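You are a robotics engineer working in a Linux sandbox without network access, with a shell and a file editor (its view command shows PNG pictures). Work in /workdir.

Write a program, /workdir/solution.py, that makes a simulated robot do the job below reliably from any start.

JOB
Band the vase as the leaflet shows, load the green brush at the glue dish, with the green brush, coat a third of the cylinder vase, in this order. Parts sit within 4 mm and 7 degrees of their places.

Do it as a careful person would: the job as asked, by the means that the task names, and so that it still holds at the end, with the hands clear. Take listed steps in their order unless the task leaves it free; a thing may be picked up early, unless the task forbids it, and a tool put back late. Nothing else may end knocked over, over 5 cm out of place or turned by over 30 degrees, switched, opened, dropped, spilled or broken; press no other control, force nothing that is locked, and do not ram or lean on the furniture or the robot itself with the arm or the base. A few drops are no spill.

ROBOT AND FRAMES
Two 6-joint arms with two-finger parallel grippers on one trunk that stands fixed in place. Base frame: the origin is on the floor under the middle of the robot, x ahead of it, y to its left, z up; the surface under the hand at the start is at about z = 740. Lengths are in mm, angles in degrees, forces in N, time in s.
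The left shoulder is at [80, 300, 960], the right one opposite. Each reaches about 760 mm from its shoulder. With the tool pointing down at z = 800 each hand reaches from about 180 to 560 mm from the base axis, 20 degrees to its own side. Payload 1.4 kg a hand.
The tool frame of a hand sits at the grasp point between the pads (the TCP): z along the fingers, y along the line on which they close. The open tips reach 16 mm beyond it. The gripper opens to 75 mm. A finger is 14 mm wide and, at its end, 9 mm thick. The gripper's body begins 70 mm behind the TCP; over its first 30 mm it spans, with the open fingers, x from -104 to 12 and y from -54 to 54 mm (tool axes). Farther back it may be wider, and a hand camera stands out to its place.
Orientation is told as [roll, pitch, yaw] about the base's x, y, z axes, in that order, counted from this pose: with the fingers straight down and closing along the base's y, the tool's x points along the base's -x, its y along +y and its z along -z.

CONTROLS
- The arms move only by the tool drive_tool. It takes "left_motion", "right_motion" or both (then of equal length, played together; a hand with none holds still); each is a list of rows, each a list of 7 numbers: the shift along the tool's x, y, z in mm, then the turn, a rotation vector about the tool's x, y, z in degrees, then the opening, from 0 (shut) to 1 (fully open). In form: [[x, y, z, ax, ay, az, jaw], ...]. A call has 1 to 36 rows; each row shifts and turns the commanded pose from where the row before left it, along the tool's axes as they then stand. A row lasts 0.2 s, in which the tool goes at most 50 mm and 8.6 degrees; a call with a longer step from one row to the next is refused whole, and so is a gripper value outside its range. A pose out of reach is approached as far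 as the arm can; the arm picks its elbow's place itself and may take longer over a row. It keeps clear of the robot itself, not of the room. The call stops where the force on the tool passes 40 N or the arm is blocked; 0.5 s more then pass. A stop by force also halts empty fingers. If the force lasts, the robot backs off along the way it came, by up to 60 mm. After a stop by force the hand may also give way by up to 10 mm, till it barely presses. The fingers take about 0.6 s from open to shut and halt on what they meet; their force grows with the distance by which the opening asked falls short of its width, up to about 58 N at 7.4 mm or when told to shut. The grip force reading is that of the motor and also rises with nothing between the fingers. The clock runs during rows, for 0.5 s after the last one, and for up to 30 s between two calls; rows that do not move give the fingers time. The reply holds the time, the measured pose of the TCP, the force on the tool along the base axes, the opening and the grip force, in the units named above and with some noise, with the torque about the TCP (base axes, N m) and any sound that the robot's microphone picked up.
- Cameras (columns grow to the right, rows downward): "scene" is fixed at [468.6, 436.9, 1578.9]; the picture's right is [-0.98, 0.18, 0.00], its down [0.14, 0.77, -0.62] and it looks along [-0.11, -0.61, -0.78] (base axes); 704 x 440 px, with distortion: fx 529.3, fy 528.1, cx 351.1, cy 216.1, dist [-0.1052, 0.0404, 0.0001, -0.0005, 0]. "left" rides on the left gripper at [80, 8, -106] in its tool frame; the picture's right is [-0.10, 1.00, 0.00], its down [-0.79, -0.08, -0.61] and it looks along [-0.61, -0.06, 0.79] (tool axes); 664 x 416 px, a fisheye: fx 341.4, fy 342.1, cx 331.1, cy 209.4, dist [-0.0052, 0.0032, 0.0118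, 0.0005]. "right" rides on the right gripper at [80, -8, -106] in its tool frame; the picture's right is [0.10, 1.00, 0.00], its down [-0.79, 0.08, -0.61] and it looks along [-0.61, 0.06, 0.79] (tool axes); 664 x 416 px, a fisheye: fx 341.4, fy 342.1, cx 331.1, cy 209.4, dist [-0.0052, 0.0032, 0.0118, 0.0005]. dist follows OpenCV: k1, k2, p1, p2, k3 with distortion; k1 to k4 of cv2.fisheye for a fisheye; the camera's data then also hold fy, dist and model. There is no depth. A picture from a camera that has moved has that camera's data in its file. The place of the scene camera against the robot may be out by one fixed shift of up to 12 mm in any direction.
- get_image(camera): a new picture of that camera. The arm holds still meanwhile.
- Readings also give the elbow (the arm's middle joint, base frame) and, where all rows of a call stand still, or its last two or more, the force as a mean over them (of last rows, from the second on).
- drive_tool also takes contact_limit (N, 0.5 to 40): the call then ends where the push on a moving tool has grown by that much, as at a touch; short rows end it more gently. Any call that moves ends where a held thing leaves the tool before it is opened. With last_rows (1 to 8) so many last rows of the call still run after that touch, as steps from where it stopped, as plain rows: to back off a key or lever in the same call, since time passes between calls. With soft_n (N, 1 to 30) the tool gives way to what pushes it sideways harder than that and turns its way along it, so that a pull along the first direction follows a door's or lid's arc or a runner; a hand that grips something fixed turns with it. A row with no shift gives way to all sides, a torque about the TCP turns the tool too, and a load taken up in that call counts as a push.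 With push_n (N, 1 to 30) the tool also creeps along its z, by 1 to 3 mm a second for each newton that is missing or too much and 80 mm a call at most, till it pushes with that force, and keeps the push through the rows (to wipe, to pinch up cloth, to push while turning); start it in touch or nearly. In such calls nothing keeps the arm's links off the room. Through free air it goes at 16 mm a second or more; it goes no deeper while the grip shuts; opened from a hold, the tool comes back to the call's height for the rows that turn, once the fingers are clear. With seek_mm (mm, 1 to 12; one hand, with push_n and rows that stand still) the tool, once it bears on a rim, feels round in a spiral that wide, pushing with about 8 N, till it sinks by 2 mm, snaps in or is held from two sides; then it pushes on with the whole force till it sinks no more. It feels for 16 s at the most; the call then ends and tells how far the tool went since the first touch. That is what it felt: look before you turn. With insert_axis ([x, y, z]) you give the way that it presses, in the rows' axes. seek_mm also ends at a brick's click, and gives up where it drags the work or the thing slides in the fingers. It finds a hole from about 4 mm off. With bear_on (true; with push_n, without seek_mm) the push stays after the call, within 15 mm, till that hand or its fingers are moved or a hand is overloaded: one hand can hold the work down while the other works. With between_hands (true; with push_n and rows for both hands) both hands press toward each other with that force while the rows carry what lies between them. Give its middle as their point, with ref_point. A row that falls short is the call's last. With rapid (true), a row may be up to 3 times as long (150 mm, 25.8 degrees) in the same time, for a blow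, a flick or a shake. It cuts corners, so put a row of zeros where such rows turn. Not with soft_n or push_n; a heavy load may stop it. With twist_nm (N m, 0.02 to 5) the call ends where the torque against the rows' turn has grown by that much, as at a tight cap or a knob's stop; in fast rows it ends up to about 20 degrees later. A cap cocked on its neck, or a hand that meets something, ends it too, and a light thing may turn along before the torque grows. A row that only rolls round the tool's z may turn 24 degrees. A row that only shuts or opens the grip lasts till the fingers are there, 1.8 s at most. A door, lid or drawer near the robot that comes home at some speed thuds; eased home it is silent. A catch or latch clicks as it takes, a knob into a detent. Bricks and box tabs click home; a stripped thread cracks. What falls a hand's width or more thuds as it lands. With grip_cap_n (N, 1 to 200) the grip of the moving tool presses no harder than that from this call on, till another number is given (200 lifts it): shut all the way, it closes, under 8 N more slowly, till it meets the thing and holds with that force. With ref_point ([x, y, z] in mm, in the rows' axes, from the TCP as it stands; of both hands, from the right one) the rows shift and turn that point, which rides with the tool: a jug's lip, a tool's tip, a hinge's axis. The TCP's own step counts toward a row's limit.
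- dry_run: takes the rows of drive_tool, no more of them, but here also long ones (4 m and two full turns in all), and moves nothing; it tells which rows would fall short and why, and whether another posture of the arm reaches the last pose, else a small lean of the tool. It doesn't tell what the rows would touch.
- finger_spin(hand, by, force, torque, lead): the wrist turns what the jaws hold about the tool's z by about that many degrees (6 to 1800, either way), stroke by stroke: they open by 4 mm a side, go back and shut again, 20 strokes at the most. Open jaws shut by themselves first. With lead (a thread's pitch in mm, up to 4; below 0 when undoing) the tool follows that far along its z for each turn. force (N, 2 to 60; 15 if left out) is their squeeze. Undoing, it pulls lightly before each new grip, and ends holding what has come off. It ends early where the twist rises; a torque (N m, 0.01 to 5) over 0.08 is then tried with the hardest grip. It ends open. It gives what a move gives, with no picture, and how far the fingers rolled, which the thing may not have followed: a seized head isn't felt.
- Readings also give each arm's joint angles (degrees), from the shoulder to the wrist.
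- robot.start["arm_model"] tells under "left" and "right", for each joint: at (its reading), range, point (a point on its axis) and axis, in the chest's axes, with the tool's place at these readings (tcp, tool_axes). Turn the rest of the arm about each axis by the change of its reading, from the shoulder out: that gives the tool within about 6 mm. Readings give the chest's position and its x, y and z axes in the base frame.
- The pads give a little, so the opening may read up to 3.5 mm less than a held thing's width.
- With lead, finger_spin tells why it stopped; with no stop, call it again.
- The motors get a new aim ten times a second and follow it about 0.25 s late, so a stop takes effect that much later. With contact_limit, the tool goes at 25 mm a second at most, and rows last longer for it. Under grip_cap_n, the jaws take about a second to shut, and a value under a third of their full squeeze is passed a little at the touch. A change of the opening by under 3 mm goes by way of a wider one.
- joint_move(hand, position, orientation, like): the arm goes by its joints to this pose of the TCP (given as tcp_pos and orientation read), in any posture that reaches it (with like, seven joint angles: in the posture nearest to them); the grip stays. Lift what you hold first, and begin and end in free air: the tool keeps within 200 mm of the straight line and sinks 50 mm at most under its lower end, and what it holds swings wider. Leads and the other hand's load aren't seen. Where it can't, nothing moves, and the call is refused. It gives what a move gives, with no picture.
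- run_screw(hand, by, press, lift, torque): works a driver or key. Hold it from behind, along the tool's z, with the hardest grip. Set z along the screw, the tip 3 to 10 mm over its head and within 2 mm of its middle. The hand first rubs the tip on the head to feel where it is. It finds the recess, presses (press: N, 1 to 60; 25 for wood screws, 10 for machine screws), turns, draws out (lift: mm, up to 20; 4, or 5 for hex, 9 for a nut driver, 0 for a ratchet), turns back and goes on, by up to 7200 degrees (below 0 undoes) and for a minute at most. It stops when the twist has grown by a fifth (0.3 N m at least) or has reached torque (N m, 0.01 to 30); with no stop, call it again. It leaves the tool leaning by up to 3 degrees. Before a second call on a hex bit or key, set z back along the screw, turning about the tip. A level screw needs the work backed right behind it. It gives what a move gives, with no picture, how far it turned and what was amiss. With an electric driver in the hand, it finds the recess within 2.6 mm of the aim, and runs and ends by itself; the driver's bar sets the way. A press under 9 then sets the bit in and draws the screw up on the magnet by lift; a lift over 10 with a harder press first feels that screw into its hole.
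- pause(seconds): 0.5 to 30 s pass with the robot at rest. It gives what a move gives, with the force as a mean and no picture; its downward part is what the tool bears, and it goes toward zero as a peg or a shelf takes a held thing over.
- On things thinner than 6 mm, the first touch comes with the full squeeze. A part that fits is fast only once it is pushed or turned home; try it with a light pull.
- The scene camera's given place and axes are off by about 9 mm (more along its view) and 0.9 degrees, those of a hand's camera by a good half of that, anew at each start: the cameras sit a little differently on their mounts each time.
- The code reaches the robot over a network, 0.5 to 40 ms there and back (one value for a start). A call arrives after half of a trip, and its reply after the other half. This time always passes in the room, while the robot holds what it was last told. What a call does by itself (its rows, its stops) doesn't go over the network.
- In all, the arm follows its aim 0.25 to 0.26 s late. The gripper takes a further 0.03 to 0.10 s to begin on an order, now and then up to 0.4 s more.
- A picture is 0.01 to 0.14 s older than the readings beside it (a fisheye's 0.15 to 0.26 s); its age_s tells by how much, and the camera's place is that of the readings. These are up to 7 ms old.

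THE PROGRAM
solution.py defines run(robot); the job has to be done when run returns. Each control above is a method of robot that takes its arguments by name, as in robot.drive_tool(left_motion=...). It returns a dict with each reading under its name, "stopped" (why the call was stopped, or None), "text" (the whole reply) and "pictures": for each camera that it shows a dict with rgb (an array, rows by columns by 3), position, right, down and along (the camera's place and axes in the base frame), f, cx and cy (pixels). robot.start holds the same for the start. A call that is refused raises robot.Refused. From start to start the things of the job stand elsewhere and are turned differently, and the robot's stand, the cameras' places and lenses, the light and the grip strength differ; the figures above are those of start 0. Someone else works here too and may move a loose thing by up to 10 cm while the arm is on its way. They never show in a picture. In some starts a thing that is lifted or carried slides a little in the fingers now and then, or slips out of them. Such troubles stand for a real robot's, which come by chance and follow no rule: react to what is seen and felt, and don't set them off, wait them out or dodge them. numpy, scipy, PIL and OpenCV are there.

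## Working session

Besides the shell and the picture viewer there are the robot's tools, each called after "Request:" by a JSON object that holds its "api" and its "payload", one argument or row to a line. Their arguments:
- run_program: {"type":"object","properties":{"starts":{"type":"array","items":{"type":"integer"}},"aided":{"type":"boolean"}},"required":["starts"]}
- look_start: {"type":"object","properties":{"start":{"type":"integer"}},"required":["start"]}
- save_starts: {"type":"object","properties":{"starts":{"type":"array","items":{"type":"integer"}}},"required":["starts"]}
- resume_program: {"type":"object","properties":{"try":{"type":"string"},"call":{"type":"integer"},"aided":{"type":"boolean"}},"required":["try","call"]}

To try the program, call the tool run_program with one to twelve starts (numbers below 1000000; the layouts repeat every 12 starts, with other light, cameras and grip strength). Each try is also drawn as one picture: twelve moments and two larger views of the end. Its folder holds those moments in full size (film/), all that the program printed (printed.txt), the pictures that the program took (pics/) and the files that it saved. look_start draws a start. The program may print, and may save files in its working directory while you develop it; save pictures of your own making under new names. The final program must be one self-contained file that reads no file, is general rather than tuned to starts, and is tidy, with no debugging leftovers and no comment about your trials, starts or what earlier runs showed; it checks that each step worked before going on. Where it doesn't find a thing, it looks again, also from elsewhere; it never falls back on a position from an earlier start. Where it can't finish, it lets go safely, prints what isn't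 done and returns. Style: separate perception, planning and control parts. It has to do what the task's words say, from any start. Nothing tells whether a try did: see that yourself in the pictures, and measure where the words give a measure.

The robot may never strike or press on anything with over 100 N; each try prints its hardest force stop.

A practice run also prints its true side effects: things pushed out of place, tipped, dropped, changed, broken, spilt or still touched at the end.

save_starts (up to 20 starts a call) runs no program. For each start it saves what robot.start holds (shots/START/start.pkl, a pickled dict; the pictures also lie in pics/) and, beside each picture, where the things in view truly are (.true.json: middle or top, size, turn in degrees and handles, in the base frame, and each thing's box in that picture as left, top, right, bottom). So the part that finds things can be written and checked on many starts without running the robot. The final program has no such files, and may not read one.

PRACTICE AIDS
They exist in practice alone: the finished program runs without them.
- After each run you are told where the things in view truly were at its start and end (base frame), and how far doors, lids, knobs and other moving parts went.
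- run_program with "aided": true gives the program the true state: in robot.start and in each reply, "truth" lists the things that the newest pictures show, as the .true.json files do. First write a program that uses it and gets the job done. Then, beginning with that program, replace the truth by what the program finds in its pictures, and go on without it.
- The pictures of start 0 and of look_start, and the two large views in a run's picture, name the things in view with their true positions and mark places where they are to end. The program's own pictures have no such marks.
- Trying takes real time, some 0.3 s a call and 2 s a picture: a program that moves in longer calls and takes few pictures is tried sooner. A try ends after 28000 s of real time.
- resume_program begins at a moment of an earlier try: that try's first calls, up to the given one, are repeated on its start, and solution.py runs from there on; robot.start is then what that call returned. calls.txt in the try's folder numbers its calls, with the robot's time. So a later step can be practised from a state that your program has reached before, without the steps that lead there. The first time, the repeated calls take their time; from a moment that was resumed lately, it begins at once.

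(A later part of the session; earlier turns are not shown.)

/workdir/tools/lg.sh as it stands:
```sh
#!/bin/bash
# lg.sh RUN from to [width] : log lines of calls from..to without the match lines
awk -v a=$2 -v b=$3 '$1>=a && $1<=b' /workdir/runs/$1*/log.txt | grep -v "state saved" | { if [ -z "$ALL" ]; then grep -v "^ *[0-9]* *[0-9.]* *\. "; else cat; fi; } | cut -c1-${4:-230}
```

```bash
cd /workdir; cat src/80_coating.py src/56_brushwork.py
```

```text
# ======================================================================================
# The job: working with the brush
# ======================================================================================

PASSING_SPREAD = {HELPER: (0.5, 3.0, 4.0, 1.2, 4.0, 1.2), PAINTER: (4.0, 4.0, 4.0, 1.5, 3.0, 1.5)}
SIDE_VIEW_SPREAD = (3.0, 0.3, 5.0, 0.3, 4.0, 1.0)
STROKES_PER_DIP, MOST_SWEEPS = 10, 3
MOST_REGRIPS = 4
SHARE_PER_LOAD, SHARE_WANTED = 0.27, 0.37
LEAST_USED_PER_STROKE, MOST_USED_PER_STROKE = 0.045, 0.13
TINT_OF_GLUE, FADING_PER_LOAD, FADING_WHEN_SPENT = 0.55, 0.172, 0.25


class Coat:
    """How far the coating has come. Glue does not show on the glass, so its share is reckoned from how the bristles fade."""

    def __init__(self):
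        self.share, self.sweeps, self.harder = 0.0, 0, 0.0
        self.to_do, self.unreckoned = [], []
        self.strokes_left, self.dipped = 0, False
        self.dry = self.full = self.spent = None

    @property
    def finished(self):
        return self.share > SHARE_WANTED or (self.sweeps >= MOST_SWEEPS and not self.to_do and not self.unreckoned)

    def refill(self, tint):
        """Note the bristles' tint after a dip. Tells whether they have taken up glue."""
        self.dipped = False
        if tint < (self.dry + TINT_OF_GLUE if None in (self.spent, self.full) else (self.spent + self.full) / 2 - 0.03):
            return False
        self.full, self.strokes_left = tint, STROKES_PER_DIP
        return True

    def forget_tints(self):
        """The next tint cannot be compared with the earlier ones, so the strokes since the last dip count as little as they may."""
        self.share += LEAST_USED_PER_STROKE * len(self.unreckoned) * SHARE_PER_LOAD * (self.sweeps == 1)
        self.full, self.spent, self.unreckoned, self.strokes_left = None, None, [], 0

    def reckon(self, tint):
        """Count the glue that has gone since the last dip. Stripes that cannot have got their part are to be brushed again."""
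        if self.full is None:
            return
        fading = (self.full - tint) / (self.full - self.dry)
        used = float(np.clip(fading / FADING_PER_LOAD, 0, min(MOST_USED_PER_STROKE * len(self.unreckoned), 1)))
        self.share += used * SHARE_PER_LOAD
        if fading > FADING_WHEN_SPENT:
            self.to_do = self.unreckoned[-3:] + self.to_do
        elif self.sweeps == 1 and self.harder < 4 and used < 0.04 * (len(self.unreckoned) - 2):
            self.to_do, self.harder = self.unreckoned + self.to_do, self.harder + 2.5
        self.spent, self.unreckoned = tint, []


class Painter(Builder):
    """Takes the brush, loads it, coats the vase and puts the brush back."""

    def __init__(self, robot):
        super().__init__(robot)
        self.coat, self.dip_height, self.regrips = Coat(), 2.0, 0
        self.brush_home = self.showing = self.examined_opening = None

    def has_pen_grip(self):
        return self.holder_of(BRUSH) == PAINTER and self.arms[PAINTER].grasp.for_painting

    def ready_to_paint(self):
        arm = self.arms[PAINTER]
        return self.has_pen_grip() and (sits_as_pen(arm.in_hand, arm.opening) or self.regrips >= MOST_REGRIPS)

    def pick_up_brush(self):
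        """Take the brush across its handle, if possible so that the helper can pass it on."""
        self.park_both()
        middle = self.scene.places[BRUSH][:3, 3]
        view = self.look_at(min(HANDS, key=lambda hand: reach_from(hand, middle)), middle, 250, 60)
        self.confirm([view or self.look("scene")], BRUSH)
        place = self.scene.places[BRUSH]
        self.brush_home = place if self.brush_home is None else self.brush_home
        grasps = cross_grasps(self.scene, HELPER, place, self.empty_space)
        passable = (grasp for grasp in grasps if plan_handover(grasp, pen_grasps(), self.empty_space))
        grasp = next(itertools.chain(passable, grasps), None) or next(iter(cross_grasps(self.scene, PAINTER, place, self.empty_space)), None)
        if grasp is None:
            raise Setback("no hand can take the brush")
        self.park(OTHER[grasp.hand])
        self.take(BRUSH, grasp)

    def lay_brush(self, places):
        hand = self.holder_of(BRUSH)
        arm = self.arms[hand]
        brush = plan_laying(self.empty_space(hand, opening=arm.grasp.opening), arm.in_hand, arm.grasp.opening, places)
        if brush is None:
            raise Setback("there is no place for the brush")
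        planned = arm.in_hand
        self.park(OTHER[hand])
        self.go(hand, laying_pose(planned, shifted(brush, LIFT * Z)))
        self.check_grip(hand, self.look(hand), must_see=False)
        if np.any(slip_between(unrolled(planned, -Z - X), unrolled(arm.in_hand, -Z - X)) > (12, 10)):
            raise Setback("the brush has shifted in the fingers")
        self.slide(hand, laying_pose(arm.in_hand, shifted(brush, -1 * Z)), 30, free=False)
        self.release(hand)
        self.withdraw(hand, 70)
        self.confirm([self.look(hand)], BRUSH)

    def expect_brush(self, grasp, brush):
        """Believe the brush to be held out at a pose, where a grasp must still have room."""
        space, aim = self.space(grasp.hand, [BRUSH]), brush @ inverse(grasp.in_hand)
        for joints in (space.joints_for(tool, 3) for tool in (aim, backed_off(aim, grasp.stand_off))):
            if joints is None or space.gaps(joints)[0] < 13:
                raise Setback("the brush has shifted in the fingers")
        self.scene.places[BRUSH] = brush

    def sight_brush(self, grasp, view):
        """See the brush from the hand that is about to take it over, which can tell best whether it has swung in the other's fingers."""
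        giver = OTHER[grasp.hand]
        arm, tool = self.arms[giver], self.tool(giver)
        brush = self.scene.offered(view, tool, PASSING_SPREAD[giver])
        if brush is None:
            raise Setback("the brush is not to be seen")
        swing = difference(brush, tool @ arm.in_hand)[3:] @ tool[:3, 1]
        if abs(swing) > 12:
            arm.in_hand = pose(turn(swing * Y)) @ arm.in_hand
            raise Setback("the brush has swung round in the fingers")
        self.expect_brush(grasp, brush)

    def hand_over(self, giver, grasps):
        """Pass the brush to the other hand, which takes it in one of these grasps. Tells whether there was a way to do so."""
        arm = self.arms[giver]
        plan = plan_handover(replace(arm.grasp, in_hand=arm.in_hand), grasps, self.empty_space)
        if plan is None:
            return False
        frame, grasp = plan
        self.park(grasp.hand)
        self.go(giver, frame @ inverse(arm.in_hand))
        self.check_grip(giver)
        brush = self.tool(giver) @ arm.in_hand
        if not grasp.for_painting:
            grasp = replace(grasp, in_hand=grasp.in_hand @ inverse(unrolled(brush, frame[:3, 2])) @ brush)
        self.expect_brush(grasp, brush)
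        self.close_on(BRUSH, grasp, lambda view: self.sight_brush(grasp, view))
        arm.held = None
        arm.grip(arm.grasp.opening)
        self.withdraw(giver, arm.grasp.stand_off + 15)
        self.park(giver)
        self.check_grip(grasp.hand)
        return True

    def pass_to_helper(self, places):
        """Give the brush to the helper, if it can take it so that it could lay it on one of the first of some places."""
        for place in places[:7]:
            if self.hand_over(PAINTER, cross_grasps(self.scene, HELPER, place, self.empty_space, CENTRED, 3)):
                return

    def take_brush(self):
        """Bring the brush into the painter's grasp, by way of the helper's."""
        self.examined_opening, self.coat.strokes_left = None, 0
        if self.has_pen_grip():
            self.regrips += 1
            self.pass_to_helper(brush_places(self.scene))
        elif self.holder_of(BRUSH) is None:
            self.coat.forget_tints()
            self.pick_up_brush()
        if self.holder_of(BRUSH) != HELPER or not self.hand_over(HELPER, pen_grasps()):
            self.lay_brush(brush_places(self.scene))
            raise Setback("the brush had to be laid down to be taken in another way")

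    def put_brush_back(self):
        """Lay the brush where it was first found, or else as near to there as can be."""
        places = brush_places(self.scene, self.brush_home)
        if self.has_pen_grip() and len(self.arms[PAINTER].shunned) < 5:
            self.pass_to_helper(places)
        self.lay_brush(places)

    def tip(self, tool):
        return tool @ tip_frame(self.arms[PAINTER].in_hand)

    def grip_is_known(self):
        """Whether the brush sticks out as far as it was seen to. Its own hand's camera cannot tell, but its tapered handle does."""
        return self.examined_opening is not None and abs(self.arms[PAINTER].opening - self.examined_opening) < 1

    def examine(self):
        """Show the brush to the helper's camera, which sees from the side how it sits in the fingers. Gives the bristles' tint.

        Tints are compared, so the same view is used again for as long as it serves."""
        arm = self.arms[PAINTER]
        self.park(HELPER)
        if self.showing is None:
            self.coat.forget_tints()
        showing, self.showing = self.showing or plan_showing(self.space(PAINTER), self.space(HELPER), arm.in_hand), None
        if showing is None:
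            raise Setback("the brush cannot be shown to the other hand")
        self.go(PAINTER, showing[0] @ inverse(tip_frame(arm.in_hand)))
        self.check_grip(PAINTER)
        if not self.try_go(HELPER, showing[1:]):
            raise Setback(f"there is no clear way for the {HELPER} hand")
        seen = self.scene.from_aside(self.look(HELPER), arm.posture, BRUSH, arm.in_hand, SIDE_VIEW_SPREAD)
        tint = None if seen is None else bristle_tint(seen[0], self.tool(PAINTER) @ seen[1])
        if tint is None:
            raise Setback("the bristles are not to be seen")
        arm.in_hand, self.showing, self.examined_opening = seen[1], showing, arm.opening
        self.coat.dry = tint if self.coat.dry is None else self.coat.dry
        self.park(HELPER)
        self.check_grip(PAINTER)
        return tint

    def reckon(self):
        self.coat.reckon(self.examine())

    def check_load(self):
        """See that the brush has taken up glue. It goes deeper next time if it has not."""
        if not self.coat.refill(self.examine()):
            self.dip_height = max(self.dip_height - 3, -6)
            raise Setback("the brush has not taken up glue")

    def dip(self):
        """Lower the bristles nearly to the floor of the dish. They go less deep next time if they have pushed it along."""
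        arm = self.arms[PAINTER]
        tip = plan_dip(self.space(PAINTER), arm.in_hand, self.scene.places[DISH])
        if tip is None:
            raise Setback("the brush cannot reach into the dish")

        def tool_at(height):
            return shifted(self.scene.places[DISH] @ tip, height * Z) @ inverse(tip_frame(arm.in_hand))

        self.go(PAINTER, tool_at(ABOVE_DISH))
        view = self.look(PAINTER)
        self.confirm([view], DISH)
        self.check_grip(PAINTER, view)
        before = self.scene.places[DISH]
        for height in (DISH_HEIGHT + 6, 17):
            self.slide(PAINTER, tool_at(height), 40)
        self.slide(PAINTER, tool_at(self.dip_height), 40, free=False)
        arm.wait(5)
        self.coat.dipped = True
        self.slide(PAINTER, tool_at(ABOVE_DISH), 50, free=False)
        if not self.scene.confirm([self.look(PAINTER)], DISH) or length(difference(self.scene.places[DISH], before)[:2]) > 3:
            self.dip_height = min(self.dip_height + 2, 5)

    def press_at(self, stroke, height, way_in):
        """Slide the tip to a height on the vase and press it on, till it has pushed the glass away or is held back by it."""
        vase = self.scene.places[VASE]
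        for harder in (0, 3):
            aim = stroke.pressing(self.arms[PAINTER].in_hand, vase, height, self.coat.harder + harder)
            self.slide(PAINTER, [*way_in, aim], 40, free=False)
            aimed, reached = (length(local(vase, self.tip(tool)[:3, 3])[:2]) for tool in (aim, self.tool(PAINTER)))
            if reached < VASE.radius - 1.5 or reached > aimed + 6:
                return
            way_in = []

    def brush_stripe(self):
        """Brush the next stripe from top to bottom. Every other sweep round the vase runs between the stripes of the one before."""
        arm, coat = self.arms[PAINTER], self.coat
        if not coat.to_do:
            coat.to_do = plan_sweep(self.space(PAINTER), arm.in_hand, self.scene.places[VASE], coat.sweeps % 2 * STRIPE / 2)
            coat.sweeps += 1
            if not coat.to_do:
                raise Setback("the brush cannot reach the vase")
        stroke = plan_stroke(self.space(PAINTER), arm.in_hand, self.scene.places[VASE], coat.to_do.pop(0))

        def way_out(height):
            return stroke.way_out(arm.in_hand, self.scene.places[VASE], height)

        if stroke.effort < math.inf:
            self.go(PAINTER, way_out(STROKE_TOP)[-1])
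            view = self.look(PAINTER, learn=False)
            self.confirm([view], VASE, close_up=True)
            self.check_grip(PAINTER, view)
        if stroke.effort < math.inf and self.ready_to_paint():
            coat.unreckoned.append(stroke.azimuth)
            coat.strokes_left -= 1
            self.press_at(stroke, STROKE_TOP, way_out(STROKE_TOP)[:1])
            self.press_at(stroke, STROKE_BOTTOM, [])
            self.slide(PAINTER, way_out(STROKE_BOTTOM), 70, free=False)
        if not coat.to_do:
            coat.strokes_left = 0


# ======================================================================================
# Planning: how to hold the brush, dip it and stroke with it
# ======================================================================================

PAINTER, HELPER = "left", "right"
PEN_TILT, PEN_STATION = 80.0, -62.0
END_ON_SPREAD = (1.5, 1.0, 0.0, 1.5, 3.0, 2.0)


def pen_grasps():
    """The painter's grasps: near the handle's end, with the brush nearly along the fingers and its flat face toward them."""
    poses = [pose(turn((PEN_TILT - 180) * Y) @ turn(roll * X), -3 * X) @ pose(position=-PEN_STATION * X) for roll in (90, -90)]
    return [Grasp(in_hand, (3.5, 11.0), 0.0, 40.0, PAINTER, 70.0, END_ON_SPREAD, True) for in_hand in poses]


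def sits_as_pen(in_hand, opening):
    """Whether the handle still lies between the pads about as it was taken. One that has wandered far soon falls."""
    along, across, middle = in_hand[:3, 0], in_hand[:3, 1], in_hand[:3, 3]
    at_pads = middle + (8 - middle[2]) / along[2] * along
    pivot = heading((along[2], -along[0])) - (90 - PEN_TILT)
    return opening > 5.7 and -12 < at_pads[0] < 5 and -8 < pivot < 10 and abs(across[1]) < math.sin(50 * RAD)


def sunk_fingers(board, tool, opening, margin):
    """How far the fingertips are under the ground, which is the board's top within a margin around it, and how low they reach."""
    finger = FINGER_CORNERS + opening / 2 * Y
    corners = carry(tool, np.vstack([finger, finger * (1, -1, 1)]))
    ground = np.where(beyond_board(board, corners)[0] < margin, BOARD_Z, TABLE_Z)
    return max((ground - corners[:, 2]).max(), 0), corners[:, 2].min()


CENTRED = [(34.0, 0, 4), (25.0, 0, 4), (19.0, 0, 4)]
OFF_CENTRE = [(25.0, side * aside, margin) for side in (-1, 1) for aside, margin in ((6, 4), (8.5, 3), (9.5, 1))]


def cross_grasps(scene, hand, place, space_for, ways=CENTRED + OFF_CENTRE, count=8):
    """The few easiest grasps across its handle with which a hand can take the brush from a place.

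    Each way is an opening, how far aside of the handle it is centred, and the margin kept to the board's edge."""
    board, options, grasps = scene.calibration.board, [], []
    for (opening, aside, margin), station, flip, tilt in itertools.product(ways, (10, 22, -2, 32, -18, -35), (180, 0), (-8, 5, 18, 30, 42, 54)):
        rotation, handle = tool_rotation(heading(place[:3, 0]) + flip, tilt), carry(place, station * X)
        handle[2] = max(handle[2], on_ground(board, handle[None])[0, 2] + HANDLE_RADIUS)
        tool = pose(rotation, handle + rotation @ (0, aside, -4))
        rise, lowest = sunk_fingers(board, tool, opening, margin)
        if handle[2] - (lowest + rise) > 3.5:
            dislike = (34 - opening) / 1.5 + abs(aside) + 6 * (4 - margin) + abs(station - 12) / 4 + abs(tilt - 15) / 8 + 3 * (flip == 0)
            options.append(Grasp(inverse(shifted(tool, max(rise - 1.5, 0) * Z)) @ place, (6.0, 14.0), dislike, opening, hand))
    spaces = {opening: space_for(hand, [BRUSH], opening) for opening, _, _ in ways}
    for grasp in sorted(options, key=lambda grasp: grasp.dislike):
        if len(grasps) == count and grasp.dislike > grasps[-1].dislike:
            break
        tool = place @ inverse(grasp.in_hand)
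        grasp.dislike += spaces[grasp.opening].effort([tool, backed_off(tool, 60), shifted(tool, LIFT * Z)], grace=FINGER_GRACE)
        if grasp.dislike < math.inf:
            grasps = sorted([*grasps, grasp], key=lambda grasp: grasp.dislike)[:count]
    return grasps


def brush_places(scene, home=None):
    """Places to lay the brush: at its home or beside that, on its rests, and on free parts of the board."""
    board = scene.calibration.board

    def room_at(place):
        points = carry(place, BRUSH.balls[:, :3])
        level = np.ptp(on_ground(board, points)[:, 2]) == 0
        return level * min(solid.distance(points).min() for solid in scene.solids([BRUSH]))

    def lying_at(points, yaws):
        return list(lying(on_ground(board, points) + HANDLE_RADIUS * Z, yaws))

    places = []
    if home is not None:
        beside = home[:3, 3] + np.outer((15, -15, 30, -30), np.cross(Z, home[:3, 0]))
        places += [home] + [place for place in lying_at(beside, [heading(home[:3, 0])]) if room_at(place) > 15]
    places += [spun(board @ BRUSH_ON_RESTS, yaw) for yaw in (0, 180)]
    free = lying_at(carry(board, level_grid((-140, -70), (141, 71), 35.0, 0).reshape(-1, 3)), np.arange(0, 360, 30))
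    free = [place for place in free if room_at(place) > 25 and reach_from(HELPER, place[:3, 3]) < 520]
    return places + sorted(free, key=lambda place: -min(room_at(place), 70) + length(place[:3, 3] - board[:3, 3]) / 10)[:24]


def unrolled(brush, up):
    """The brush's frame, turned about its length till its z is as near to a direction as can be."""
    along = brush[:3, 0]
    across = unit(np.cross(up, along))
    return pose(np.c_[along, across, np.cross(along, across)], brush[:3, 3])


def laying_pose(in_hand, place):
    """The tool's pose that holds the brush along a place, with the fingers leaning to neither side."""
    return unrolled(place, Z) @ inverse(unrolled(in_hand, -Z - X))


def plan_laying(space, in_hand, opening, places):
    """The brush's pose from which a hand can let it go onto the first of some places; or None.

    Where the hand has no room to hold it flat, its bristles touch down first."""
    tip = pose(position=BRUSH_TIP * X)
    for slope, place in itertools.product((0, 20, 28), places):
        brush = unrolled(place, Z) @ tip @ pose(turn(slope * Y), slope / 3 * Z) @ inverse(tip)
        rise = max(sunk_fingers(space.calibration.board, laying_pose(in_hand, brush), opening, 4)[0] - 1.5, 0)
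        tool = laying_pose(in_hand, shifted(brush, rise * Z))
        if rise < 6 and space.effort([tool, backed_off(tool, 60), shifted(tool, LIFT * Z)], grace=FINGER_GRACE) < math.inf:
            return shifted(brush, rise * Z)
    return None


def drop_risk(board, brush):
    """How bad it would be if the brush slipped out at a pose: it should fall no great way, and well inside the table's near edge."""
    _, inward, height = local(board, brush[:3, 3])
    return height / 15 + max(-30 - inward, 0) / 3


def plan_handover(held, grasps, space_for):
    """A pose of the brush at which it can pass from one grasp to one of some others, and that one; or None."""
    spaces = {hand: space_for(hand, [BRUSH], 12) for hand in HANDS}
    board, rng, options = spaces[PAINTER].calibration.board, np.random.default_rng(0), []
    for grasp in itertools.islice(itertools.cycle(grasps), 6000):
        yaw, slope, roll, *place = rng.uniform((-110, -20, -180, -300, -130, 60), (20, 50, 180, 100, 80, 300))
        frame = pose(turn(yaw * Z) @ turn(slope * Y) @ turn(roll * X), carry(board, place))
        margin = 20.0
        for each, share in itertools.product((held, grasp), (0, 1)):
            if margin > 5:
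                joints = solve_joints(each.hand, backed_off(frame @ inverse(each.in_hand), share * each.stand_off))
                margin = min(margin, 0 if joints is None else joint_margins(joints).min())
        if margin > 5 and min(solid.distance(carry(frame, BRUSH.balls[:, :3])).min() for solid in spaces[PAINTER].solids + spaces[PAINTER].ground) > 40:
            options.append((drop_risk(board, frame) - margin, frame, grasp))

    def effort(frame, grasp):
        total = grasp.dislike + drop_risk(board, frame)
        for one, other in ((held, grasp), (grasp, held)):
            joints, tool = spaces[other.hand].joints_for(frame @ inverse(other.in_hand)), frame @ inverse(one.in_hand)
            if joints is None or total == math.inf:
                return math.inf
            space = replace(spaces[one.hand], on_tool=hand_balls(one.hand, one.opening), other_arm=spaces[other.hand].balls_at(joints))
            total += space.effort([tool, backed_off(tool, one.stand_off)], least_gap=18)
        return total

    efforts = [(effort(*option[1:]), *option[1:]) for option in sorted(options, key=lambda option: option[0])[:300]]
    least, frame, grasp = min(efforts, key=lambda entry: entry[0], default=(math.inf, None, None))
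    return (frame, grasp) if least < math.inf else None


def tip_frame(in_hand):
    """The frame of the brush's tip in the painter's tool frame: x along the brush, z up the bristles' width."""
    width = in_hand[:3, 1]
    return unrolled(in_hand @ pose(position=BRUSH_TIP * X), width * np.sign(-width[0]))


def pointing(tip, yaw, slope, roll=0.0):
    return pose(turn(yaw * Z) @ turn(slope * Y) @ turn(roll * X), tip)


def brush_space(space, in_hand):
    """The painter's room where the bristles are meant to touch."""
    return replace(space, on_tool=np.vstack([hand_balls(PAINTER, 8), carry_balls(in_hand, BRUSH.balls[:-3])]))


def plan_showing(painter, helper, in_hand):
    """A pose of the brush's tip, and the helper's posture from which its camera faces the flat of the bristles; or None."""
    board, options = painter.calibration.board, []
    for x, y, z, yaw, slope in itertools.product(range(-220, 61, 70), (-70, 0, 70), (110, 170, 230, 290), range(-84, -11, 18), (12, 26)):
        tip = pointing(carry(board, (x, y, z)), yaw, slope)
        options.append((drop_risk(board, tip @ pose(position=-BRUSH_TIP * X)) + painter.effort([tip @ inverse(tip_frame(in_hand))], 30), tip))
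    for _, tip in sorted((option for option in options if option[0] < math.inf), key=lambda option: option[0]):
        space = replace(helper, other_arm=painter.balls_at(painter.joints_for(tip @ inverse(tip_frame(in_hand)))))
        for joints in viewpoints(space, carry(tip, -70 * X), 250, 18, heading(tip[:3, 1]), leeway=16):
            eye = (helper.tool_at(joints) @ helper.calibration.mount[HELPER])[:3, 3]
            sights = np.linspace(eye, carry(tip, np.outer(range(0, -221, -20), X)), 20)
            if min(solid.distance(sights).min() for solid in helper.solids) > 10 and not helper.setbacks_near(joints):
                return tip, joints
    return None


DISH_FLOOR, ABOVE_DISH = 2.0, 45.0
BRUSH_PROFILE = np.vstack([np.linspace((0, 0, -10), (-28, 0, -10), 5), np.linspace((-35, 0, -8.6), (-62, 0, -4.8), 5),
                           np.linspace((-72, 0, -5.5), (-130, 0, -5.5), 6), [(0, 0, 10)]])


def room_in_dish(points):
    """How far points in the dish's frame are from its wall: inside of it or above it."""
    beyond = np.abs(points[:, :2]) - (GLUE_HALF - GLUE_CORNER)
    inside = GLUE_CORNER - np.linalg.norm(np.maximum(beyond, 0), axis=1) - np.minimum(beyond.max(1), 0)
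    return np.maximum(inside - 4, points[:, 2] - DISH_HEIGHT).min()


def plan_dip(space, in_hand, dish):
    """The pose of the brush's tip, in the dish's frame, with its lower corner on the floor; or None."""
    space = replace(space, solids=[solid for solid in space.solids if solid.distance(carry(dish, 10 * Z)) > 0])
    options = []
    for swing, slope in itertools.product(range(-60, 61, 10), range(22, 63, 5)):
        yaw = bearing_from(PAINTER, dish[:3, 3]) + swing - heading(dish[:3, 0])
        corners = [pointing(along * direction(yaw) + DISH_FLOOR * Z, yaw, slope) for along in range(-10, 41, 5)]
        tip = max((corner @ pose(position=BRUSH_HALF_WIDTH * Z) for corner in corners), key=lambda tip: room_in_dish(carry(tip, BRUSH_PROFILE)))
        room = room_in_dish(carry(tip, BRUSH_PROFILE))
        if room > 1:
            tool = dish @ tip @ inverse(tip_frame(in_hand))
            options.append((brush_space(space, in_hand).effort([tool, shifted(tool, ABOVE_DISH * Z)]) + 3 * max(9 - room, 0) + slope / 10, tip))
    least, tip = min(options, key=lambda option: option[0], default=(math.inf, None))
    return tip if least < math.inf else None


STRIPE = 12
STROKE_TOP, STROKE_BOTTOM = 120.0, 42.0
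ANGLES_OF_ATTACK = [*itertools.product((14, 25, 36), (8, 18, 30, 42)), (50, 8), (50, 18)]
SKID = 0.3


@dataclass
class Stroke:
    """A stripe down the vase between its bands. The brush meets the glass at the grazing angle, whose sign tells from which side."""
    azimuth: float
    grazing: float
    slope: float
    effort: float = math.inf

    def tool(self, in_hand, vase, height, gap, back=0.0):
        """The tool's pose with the tip at a height on the vase and a gap from it, drawn back from there along the brush.

        The tip's edge lies along the glass, with its upper and its lower end pressed a little harder from stripe to stripe.
        Pressed on, the tip skids some way round the vase, so it is aimed short of its stripe."""
        aim = self.azimuth - SKID * self.grazing
        tip = carry(vase, height * Z) + (VASE.radius + gap) * direction(aim)
        yaw = aim + math.copysign(90, self.grazing) + self.grazing
        roll = math.atan(math.sin(self.slope * RAD) * math.tan(self.grazing * RAD)) / RAD + (4 if self.azimuth // STRIPE % 2 else -4)
        return pointing(tip, yaw, self.slope, roll) @ pose(position=-back * X) @ inverse(tip_frame(in_hand))

    def pressing(self, in_hand, vase, height, harder):
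        """The tool's pose that presses the tip on. High up the vase gives way; lower down the wrist has to, which it does sideways."""
        sideways = 1 + 4.5 * (STROKE_TOP - height) / (STROKE_TOP - STROKE_BOTTOM) + harder
        return self.tool(in_hand, vase, height, -4 - sideways, sideways * abs(math.sin(self.grazing * RAD)))

    def way_out(self, in_hand, vase, height):
        return [self.tool(in_hand, vase, height, 10), self.tool(in_hand, vase, height, 18, 45)]


def plan_stroke(space, in_hand, vase, azimuth):
    """The easiest stroke down a stripe; its effort is infinite where there is none."""
    space, strokes = brush_space(space, in_hand), []
    for (grazing, slope), side in itertools.product(ANGLES_OF_ATTACK, (-1, 1)):
        stroke = Stroke(azimuth, side * grazing, slope)
        ends = [stroke.tool(in_hand, vase, height, gap, back) for gap, back in ((-10, 0), (18, 45)) for height in (STROKE_TOP, STROKE_BOTTOM)]
        stroke.effort = space.effort(ends, least_gap=8) + max(25 - grazing, 3 * (grazing - 25)) / 6 + slope / 5
        strokes.append(stroke)
    return min(strokes, key=lambda stroke: stroke.effort)


def plan_sweep(space, in_hand, vase, offset):
    """The azimuths of the stripes that the brush can reach, in their order round the vase from the side that faces away from the painter."""
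    far_side = bearing_from(PAINTER, vase[:3, 3]) // STRIPE * STRIPE + offset
    return [azimuth for azimuth in far_side + np.arange(0, 360, STRIPE) if plan_stroke(space, in_hand, vase, azimuth).effort < math.inf]
```

```bash
cd /workdir; export OMP_NUM_THREADS=1; python tools/show.py 041_start119 viz/a.png 2 90 89:vase:130 90:vase:130 91:vase:130 108:vase:130 109:vase:130 110:vase:130 111:vase:130 112:vase:130 113:vase:130 114:vase:130 115:vase:130 116:vase:130; grep -n "SOUND" runs/041_start119/log.txt; tools/lg.sh 041_start119 225 280 170 | grep "PRESS\|look"
```

```text
2221: 734 1624.0  SOUND (heard: thud, thud, thud)
 225  466.5  look right V76
 227  470.7  look left V77
 229  475.7  look left V78
 235  484.2  look left V79
 237  488.7   look left V80
 239  492.1   look right V81
 241  496.5   look left V82
 243  501.3  look left V83
 244  504.9  PRESS 156.00 36 18 120.00 sunk 3.39 z 121.91 az 153.69
 245  508.1  PRESS 156.00 36 18 42.00 sunk 2.12 z 42.20 az 155.03
 250  517.2  look left V84
 251  521.0  PRESS 168.00 36 8 120.00 sunk 5.09 z 125.45 az 163.97
 252  524.4  PRESS 168.00 36 8 42.00 sunk -0.71 z 45.18 az 174.01
 255  529.4  look left V85
 256  532.4  PRESS 180.00 25 8 120.00 sunk 5.28 z 124.86 az 176.33
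 257  535.8  PRESS 180.00 25 8 42.00 sunk -1.70 z 44.97 az 184.62
 260  541.0  look left V86
 262  545.5  PRESS 192.00 25 18 120.00 sunk 4.16 z 123.36 az 189.84
 263  548.7  PRESS 192.00 25 18 42.00 sunk -0.84 z 41.00 az 191.12
 266  553.9  look left V87
 268  558.5  PRESS 204.00 25 30 120.00 sunk 3.49 z 124.52 az 203.32
 269  561.7  PRESS 204.00 25 30 42.00 sunk -2.72 z 41.41 az 198.97
 272  566.7  look left V88
 274  571.4  PRESS 216.00 25 30 120.00 sunk 2.73 z 121.74 az 214.36
 275  574.5  PRESS 216.00 25 30 42.00 sunk -1.40 z 40.97 az 213.75
 278  579.8  look left V89
 279  582.9  PRESS 228.00 25 30 120.00 sunk -1.21 z 119.23 az 222.73
 280  586.0  PRESS 228.00 25 30 42.00 sunk -1.51 z 44.66 az 232.80
```

View /workdir/viz/a.png

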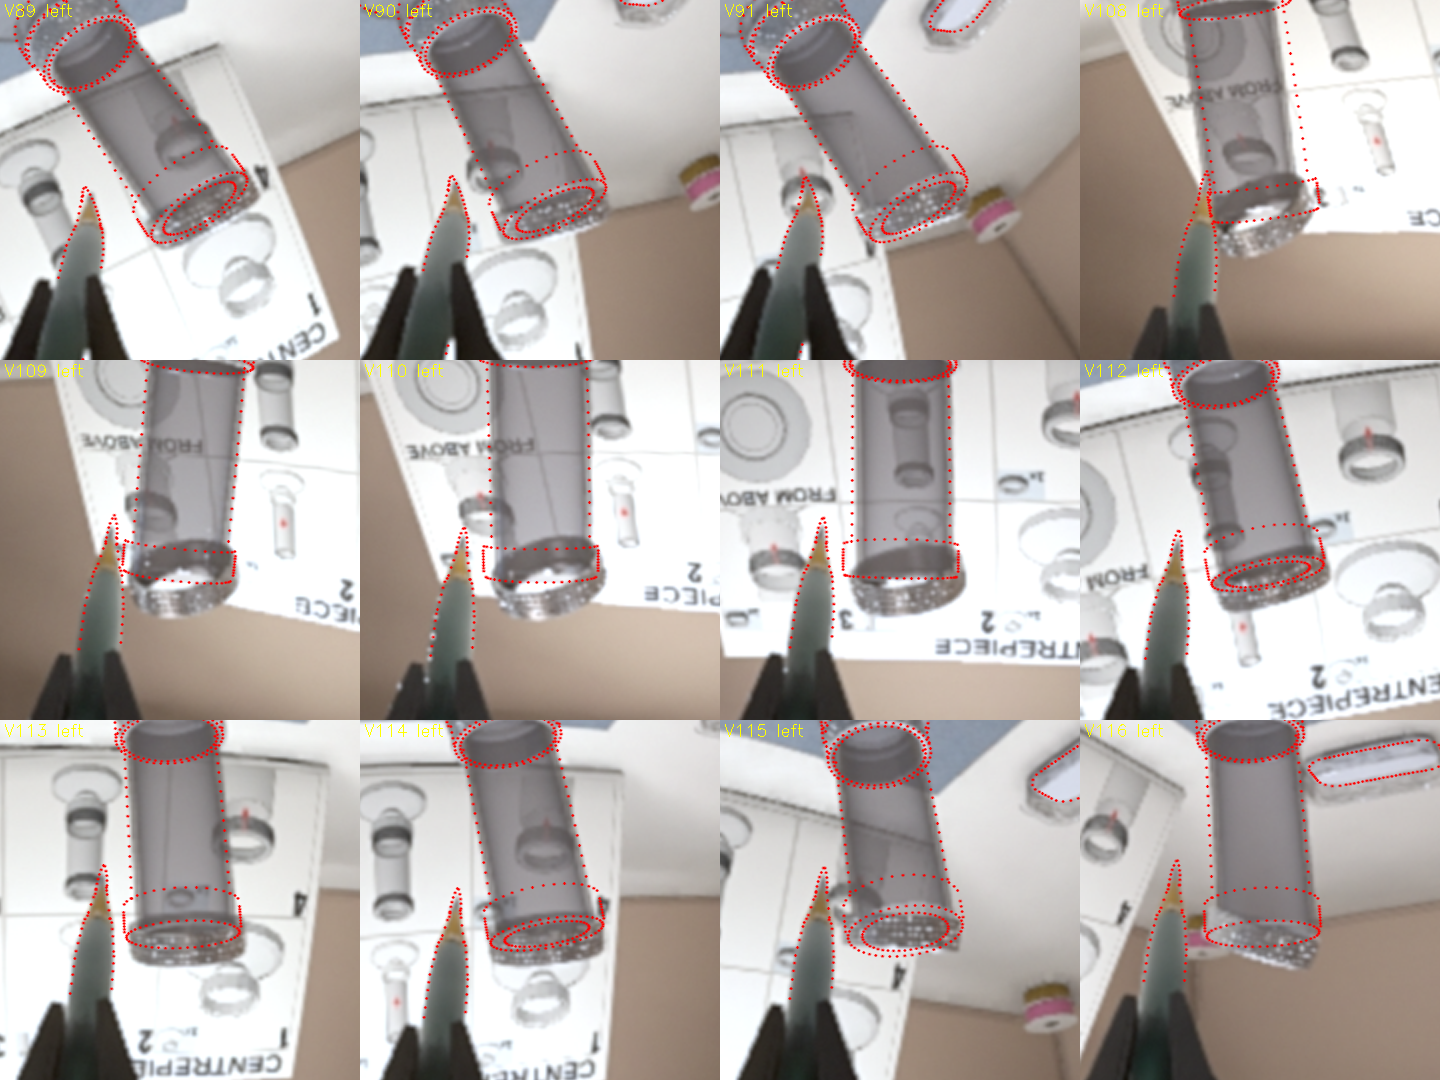

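```bash
cd /workdir; export OMP_NUM_THREADS=1; python tools/show.py 041_start119 viz/a.png 3 70 83:vase:130 84:vase:130 85:vase:130 86:vase:130 87:vase:130 88:vase:130; tools/lg.sh 041_start119 241 280 200
```

```text
 241  496.5   look left V82
 241  496.5   in_hand (V82) brush <353.1,-2.8,937.7 t49.4 y138> <-15.1,-0.1,61.2 t89.6 y-178> (1.50 1.00 0.00 1.50 3.00 2.00) False = <-14.5,-0.3,61.2 t89.8 y-177>
 241  496.5  examine = -0.03
 241  496.5  refill Coat -0.03 = True {share:0.16 sweeps:1 harder:0.00 to_do:(156.00 168.00 180.00 192.00 204.00 216.00 228.00 240.00) unreckoned:() strokes_left:10 dipped:False dry:-0.89 full:-0.03 s
 241  496.5 > brush_stripe
 242  501.3  go left <462.7,241.7,988.6 t56.4 y70> = None err [-0.42  2.23  0.4   0.43  0.01 -0.  ] q [  9.  26.  80.  79. 146. 108.]
 243  501.3  look left V83
 243  501.3  confirm (V83) vase True = True <499.7,20.2,795.1 t1.2 y-0>
 243  501.3  in_hand (V83) brush <462.3,243.9,989.0 t56.0 y70> <-14.5,-0.3,61.2 t89.8 y-177> (1.50 1.00 0.00 1.50 3.00 2.00) False = <-14.1,0.8,61.3 t86.5 y-180>
 244  504.9  slide left (<464.8,197.4,969.5 t58.4 y49> <477.1,189.4,969.7 t58.4 y49>) 40 = None err [-1.52  0.21  0.52 -0.49 -0.1  -0.1 ] q [  1.  19.  97.  51. 147. 105.]
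 244  504.9  PRESS 156.00 36 18 120.00 sunk 3.39 z 121.91 az 153.69
 245  508.1  slide left (<481.1,191.0,892.5 t58.4 y49>) 40 = None err [-6.05 -1.03 -1.87 -0.48  1.68  0.02] q [  1.  26. 106.  36. 147. 105.]
 245  508.1  PRESS 156.00 36 18 42.00 sunk 2.12 z 42.20 az 155.03
 245  508.1 PRINT Setback in 'coat a third of the vase': the left hand cannot reach that far.
 245  508.1 > recover
 247  509.9  > back_out left
 248  513.5  > back_out right
 248  513.5 > brush_stripe
 249  517.2  go left <409.7,239.7,947.7 t66.7 y72> = None err [-0.74  0.89 -4.05  0.01  0.01  0.15] q [ 13.   9. 119.  42. 156.  92.]
 250  517.2  look left V84
 250  517.2  confirm (V84) vase True = True <502.8,15.0,793.5 t0.8 y-0>
 250  517.2  in_hand (V84) brush <409.0,240.6,943.7 t66.6 y72> <-14.1,0.8,61.3 t86.5 y-180> (1.50 1.00 0.00 1.50 3.00 2.00) False = <-14.9,0.5,61.0 t86.0 y-179>
 251  521.0  slide left (<429.8,188.9,940.2 t65.7 y74> <443.5,183.6,940.2 t65.7 y74>) 40 = None err [ 0.87 -0.78  3.81 -0.45 -0.29 -0.37] q [  2.  10. 119.  19. 151.  69.]
 251  521.0  PRESS 168.00 36 8 120.00 sunk 5.09 z 125.45 az 163.97
 252  524.4  slide left (<447.7,185.4,862.6 t65.7 y74>) 40 = None err [-6.78 -4.53 -0.76 -1.62  1.92 -1.02] q [  2.  22. 126.   3. 152.  69.]
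 252  524.4  PRESS 168.00 36 8 42.00 sunk -0.71 z 45.18 az 174.01
 253  526.9  slide left (<430.4,189.8,862.2 t65.7 y74> <412.9,236.3,868.4 t65.7 y74>) 70 = None err [ 3.75  1.19  1.02 -0.12 -0.28 -0.05] q [ 12.  18. 127.  22. 155.  89.]
 253  526.9 > brush_stripe
 254  529.4  go left <393.7,219.9,946.2 t66.3 y69> = None err [ 3.27 -0.28  3.4  -0.22 -0.44 -0.43] q [  8.  -3. 133.  19. 151.  76.]
 255  529.4  look left V85
 255  529.4  confirm (V85) vase True = True <501.8,14.9,794.9 t0.6 y-0>
 255  529.4  in_hand (V85) brush <397.0,219.7,949.6 t66.7 y68> <-14.9,0.5,61.0 t86.0 y-179> (1.50 1.00 0.00 1.50 3.00 2.00) False = <-16.0,0.5,60.4 t85.7 y-178>
 256  532.4  slide left (<414.0,176.1,942.3 t64.2 y73> <428.7,174.6,942.4 t64.2 y73>) 40 = None err [ 0.25 -0.42  3.05 -0.52 -0.24 -0.  ] q [ -2.   2. 131.   5. 143.  60.]
 256  532.4  PRESS 180.00 25 8 120.00 sunk 5.28 z 124.86 az 176.33
 257  535.8  slide left (<433.1,176.4,864.7 t64.2 y73>) 40 = None err [-6.79 -4.43  0.16 -1.16  1.01 -1.21] q [ -2.  15. 138. -14. 144.  61.]
 257  535.8  PRESS 180.00 25 8 42.00 sunk -1.70 z 44.97 az 184.62
 258  538.3  slide left (<414.5,176.8,864.3 t64.2 y73> <393.1,220.3,870.6 t64.2 y73>) 70 = None err [ 2.67 -0.12  0.43  0.11 -0.08  0.29] q [  8.   7. 143.  -1. 148.  74.]
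 258  538.3 > brush_stripe
 259  541.0  go left <356.9,184.8,984.8 t53.9 y96> = None err [ 0.51 -0.45  1.24 -0.24 -0.5  -0.22] q [ -9. -21. 134.  24. 124.  48.]
 260  541.0  look left V86
 260  541.0  confirm (V86) vase True = True <502.3,14.6,796.8 t0.4 y-0>
 260  541.0  in_hand (V86) brush <357.4,184.4,986.1 t54.4 y95> <-16.0,0.5,60.4 t85.7 y-178> (1.50 1.00 0.00 1.50 3.00 2.00) False = <-15.6,-0.1,60.7 t85.3 y-178>
 261  544.2  slide left (<387.5,148.5,972.6 t54.8 y94> <402.3,150.0,972.7 t54.8 y94>) 40 = None err [-3.82 -2.29  0.68 -0.49  0.35 -0.2 ] q [-14. -10. 130.  13. 120.  44.]
 262  545.5  slide left (<404.7,151.3,973.1 t54.8 y94>) 40 = None err [-2.37 -2.11  1.86 -0.45  0.08 -0.19] q [-14.  -9. 129.  13. 121.  44.]
 262  545.5  PRESS 192.00 25 18 120.00 sunk 4.16 z 123.36 az 189.84
 263  548.7  slide left (<405.8,152.4,895.3 t54.8 y94>) 40 = None err [-5.37 -3.43 -1.74 -0.64  1.12 -1.  ] q [-14.   0. 141.  -6. 122.  45.]
 263  548.7  PRESS 192.00 25 18 42.00 sunk -0.84 z 41.00 az 191.12
 264  551.2  slide left (<387.4,149.0,894.6 t54.8 y94> <358.4,185.6,908.5 t54.8 y94>) 70 = None err [-1.13 -1.25 -0.96 -0.25  0.27  0.07] q [ -8. -15. 149.   2. 124.  49.]
 264  551.2 > brush_stripe
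 265  553.9  go left <337.7,136.9,1026.5 t45.1 y97> = None err [-0.6  -0.71  2.19 -0.34 -0.42  0.32] q [-35. -21. 122.  35.  89.  36.]
 266  553.9  look left V87
 266  553.9  confirm (V87) vase True = True <504.6,15.6,794.2 t1.0 y-0>
 266  553.9  in_hand (V87) brush <337.1,136.2,1028.7 t45.6 y97> <-15.6,-0.1,60.7 t85.3 y-178> (1.50 1.00 0.00 1.50 3.00 2.00) False = <-14.9,0.2,60.6 t85.4 y-178>
 267  557.2  slide left (<375.0,109.8,1001.8 t44.9 y97> <389.1,114.4,1002.0 t44.9 y97>) 40 = None err [-3.65 -1.05  1.79 -0.8   0.16 -0.34] q [-32.  -9. 118.  27.  92.  38.]
 268  558.5  slide left (<391.2,116.0,1002.6 t44.9 y97>) 40 = None err [-2.53 -1.55  2.54 -0.67 -0.07 -0.34] q [-32.  -8. 118.  27.  92.  39.]
 268  558.5  PRESS 204.00 25 30 120.00 sunk 3.49 z 124.52 az 203.32
 269  561.7  slide left (<391.3,117.6,925.0 t44.9 y97>) 40 = None err [-6.85 -3.1  -0.8  -0.47  0.92 -1.04] q [-32.  -4. 132.   9.  92.  39.]
 269  561.7  PRESS 204.00 25 30 42.00 sunk -2.72 z 41.41 az 198.97
 270  564.3  slide left (<373.9,110.6,923.8 t44.9 y97> <340.4,137.5,946.3 t44.9 y97>) 70 = None err [-1.97 -0.04 -1.85 -0.12  0.29 -0.38] q [-34. -18. 139.  16.  90.  37.]
 270  564.3 > brush_stripe
 271  566.7  go left <320.2,100.2,1024.7 t43.4 y118> = None err [-2.49  0.36  1.39 -0.26 -0.19 -0.09] q [-46. -15. 116.  39.  76.  12.]
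 272  566.7  look left V88
 272  566.7  confirm (V88) vase True = True <504.0,14.9,795.8 t0.8 y-0>
 272  566.7  in_hand (V88) brush <317.7,100.5,1026.1 t43.7 y118> <-14.9,0.2,60.6 t85.4 y-178> (1.50 1.00 0.00 1.50 3.00 2.00) False = <-15.8,-0.0,60.4 t85.1 y-178>
 273  570.0  slide left (<357.8,80.7,1003.7 t42.9 y118> <370.6,88.1,1003.9 t42.9 y118>) 40 = None err [-2.83 -1.93 -0.13 -0.6   0.29 -0.49] q [-40.  -5. 113.  32.  80.  16.]
 274  571.4  slide left (<372.4,90.2,1004.5 t42.9 y118>) 40 = None err [-2.05 -2.64  0.86 -0.42  0.2  -0.44] q [-40.  -5. 112.  32.  80.  17.]
 274  571.4  PRESS 216.00 25 30 120.00 sunk 2.73 z 121.74 az 214.36
 275  574.5  slide left (<372.4,91.7,926.8 t42.9 y118>) 40 = None err [-4.26 -4.94 -1.47 -0.6   0.72 -1.09] q [-40.  -1. 127.  13.  80.  17.]
 275  574.5  PRESS 216.00 25 30 42.00 sunk -1.40 z 40.97 az 213.75
 276  577.0  slide left (<356.8,81.2,925.7 t42.9 y118> <318.5,100.6,948.2 t42.9 y118>) 70 = None err [-0.9  -0.4  -2.    0.17  0.38  0.1 ] q [-46. -12. 132.  22.  75.  11.]
 276  577.0 > brush_stripe
 277  579.8  go left <305.2,59.1,1025.8 t44.5 y122> = None err [-0.96 -0.05  0.13  0.02  0.22 -0.17] q [-59.  -4. 106.  47.  58.  -2.]
 278  579.8  look left V89
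 278  579.8  confirm (V89) vase True = True <503.3,16.0,795.8 t0.7 y-0>
 278  579.8  in_hand (V89) brush <304.2,59.1,1025.9 t44.2 y122> <-15.8,-0.0,60.4 t85.1 y-178> (1.50 1.00 0.00 1.50 3.00 2.00) False = <-16.0,0.2,60.3 t85.5 y-178>
 279  582.9  slide left (<345.6,50.8,1003.4 t43.9 y123> <356.7,60.7,1003.6 t43.9 y123>) 40 = None err [-2.35 -3.27  0.1  -0.46  0.54 -0.46] q [-50.   2. 105.  38.  64.   5.]
 279  582.9  PRESS 228.00 25 30 120.00 sunk -1.21 z 119.23 az 222.73
 280  586.0  slide left (<357.9,63.6,926.6 t43.9 y123>) 40 = None err [-1.31 -7.89  0.87 -1.19  0.11 -0.93] q [-50.   6. 120.  19.  64.   5.]
 280  586.0  PRESS 228.00 25 30 42.00 sunk -1.51 z 44.66 az 232.80
```

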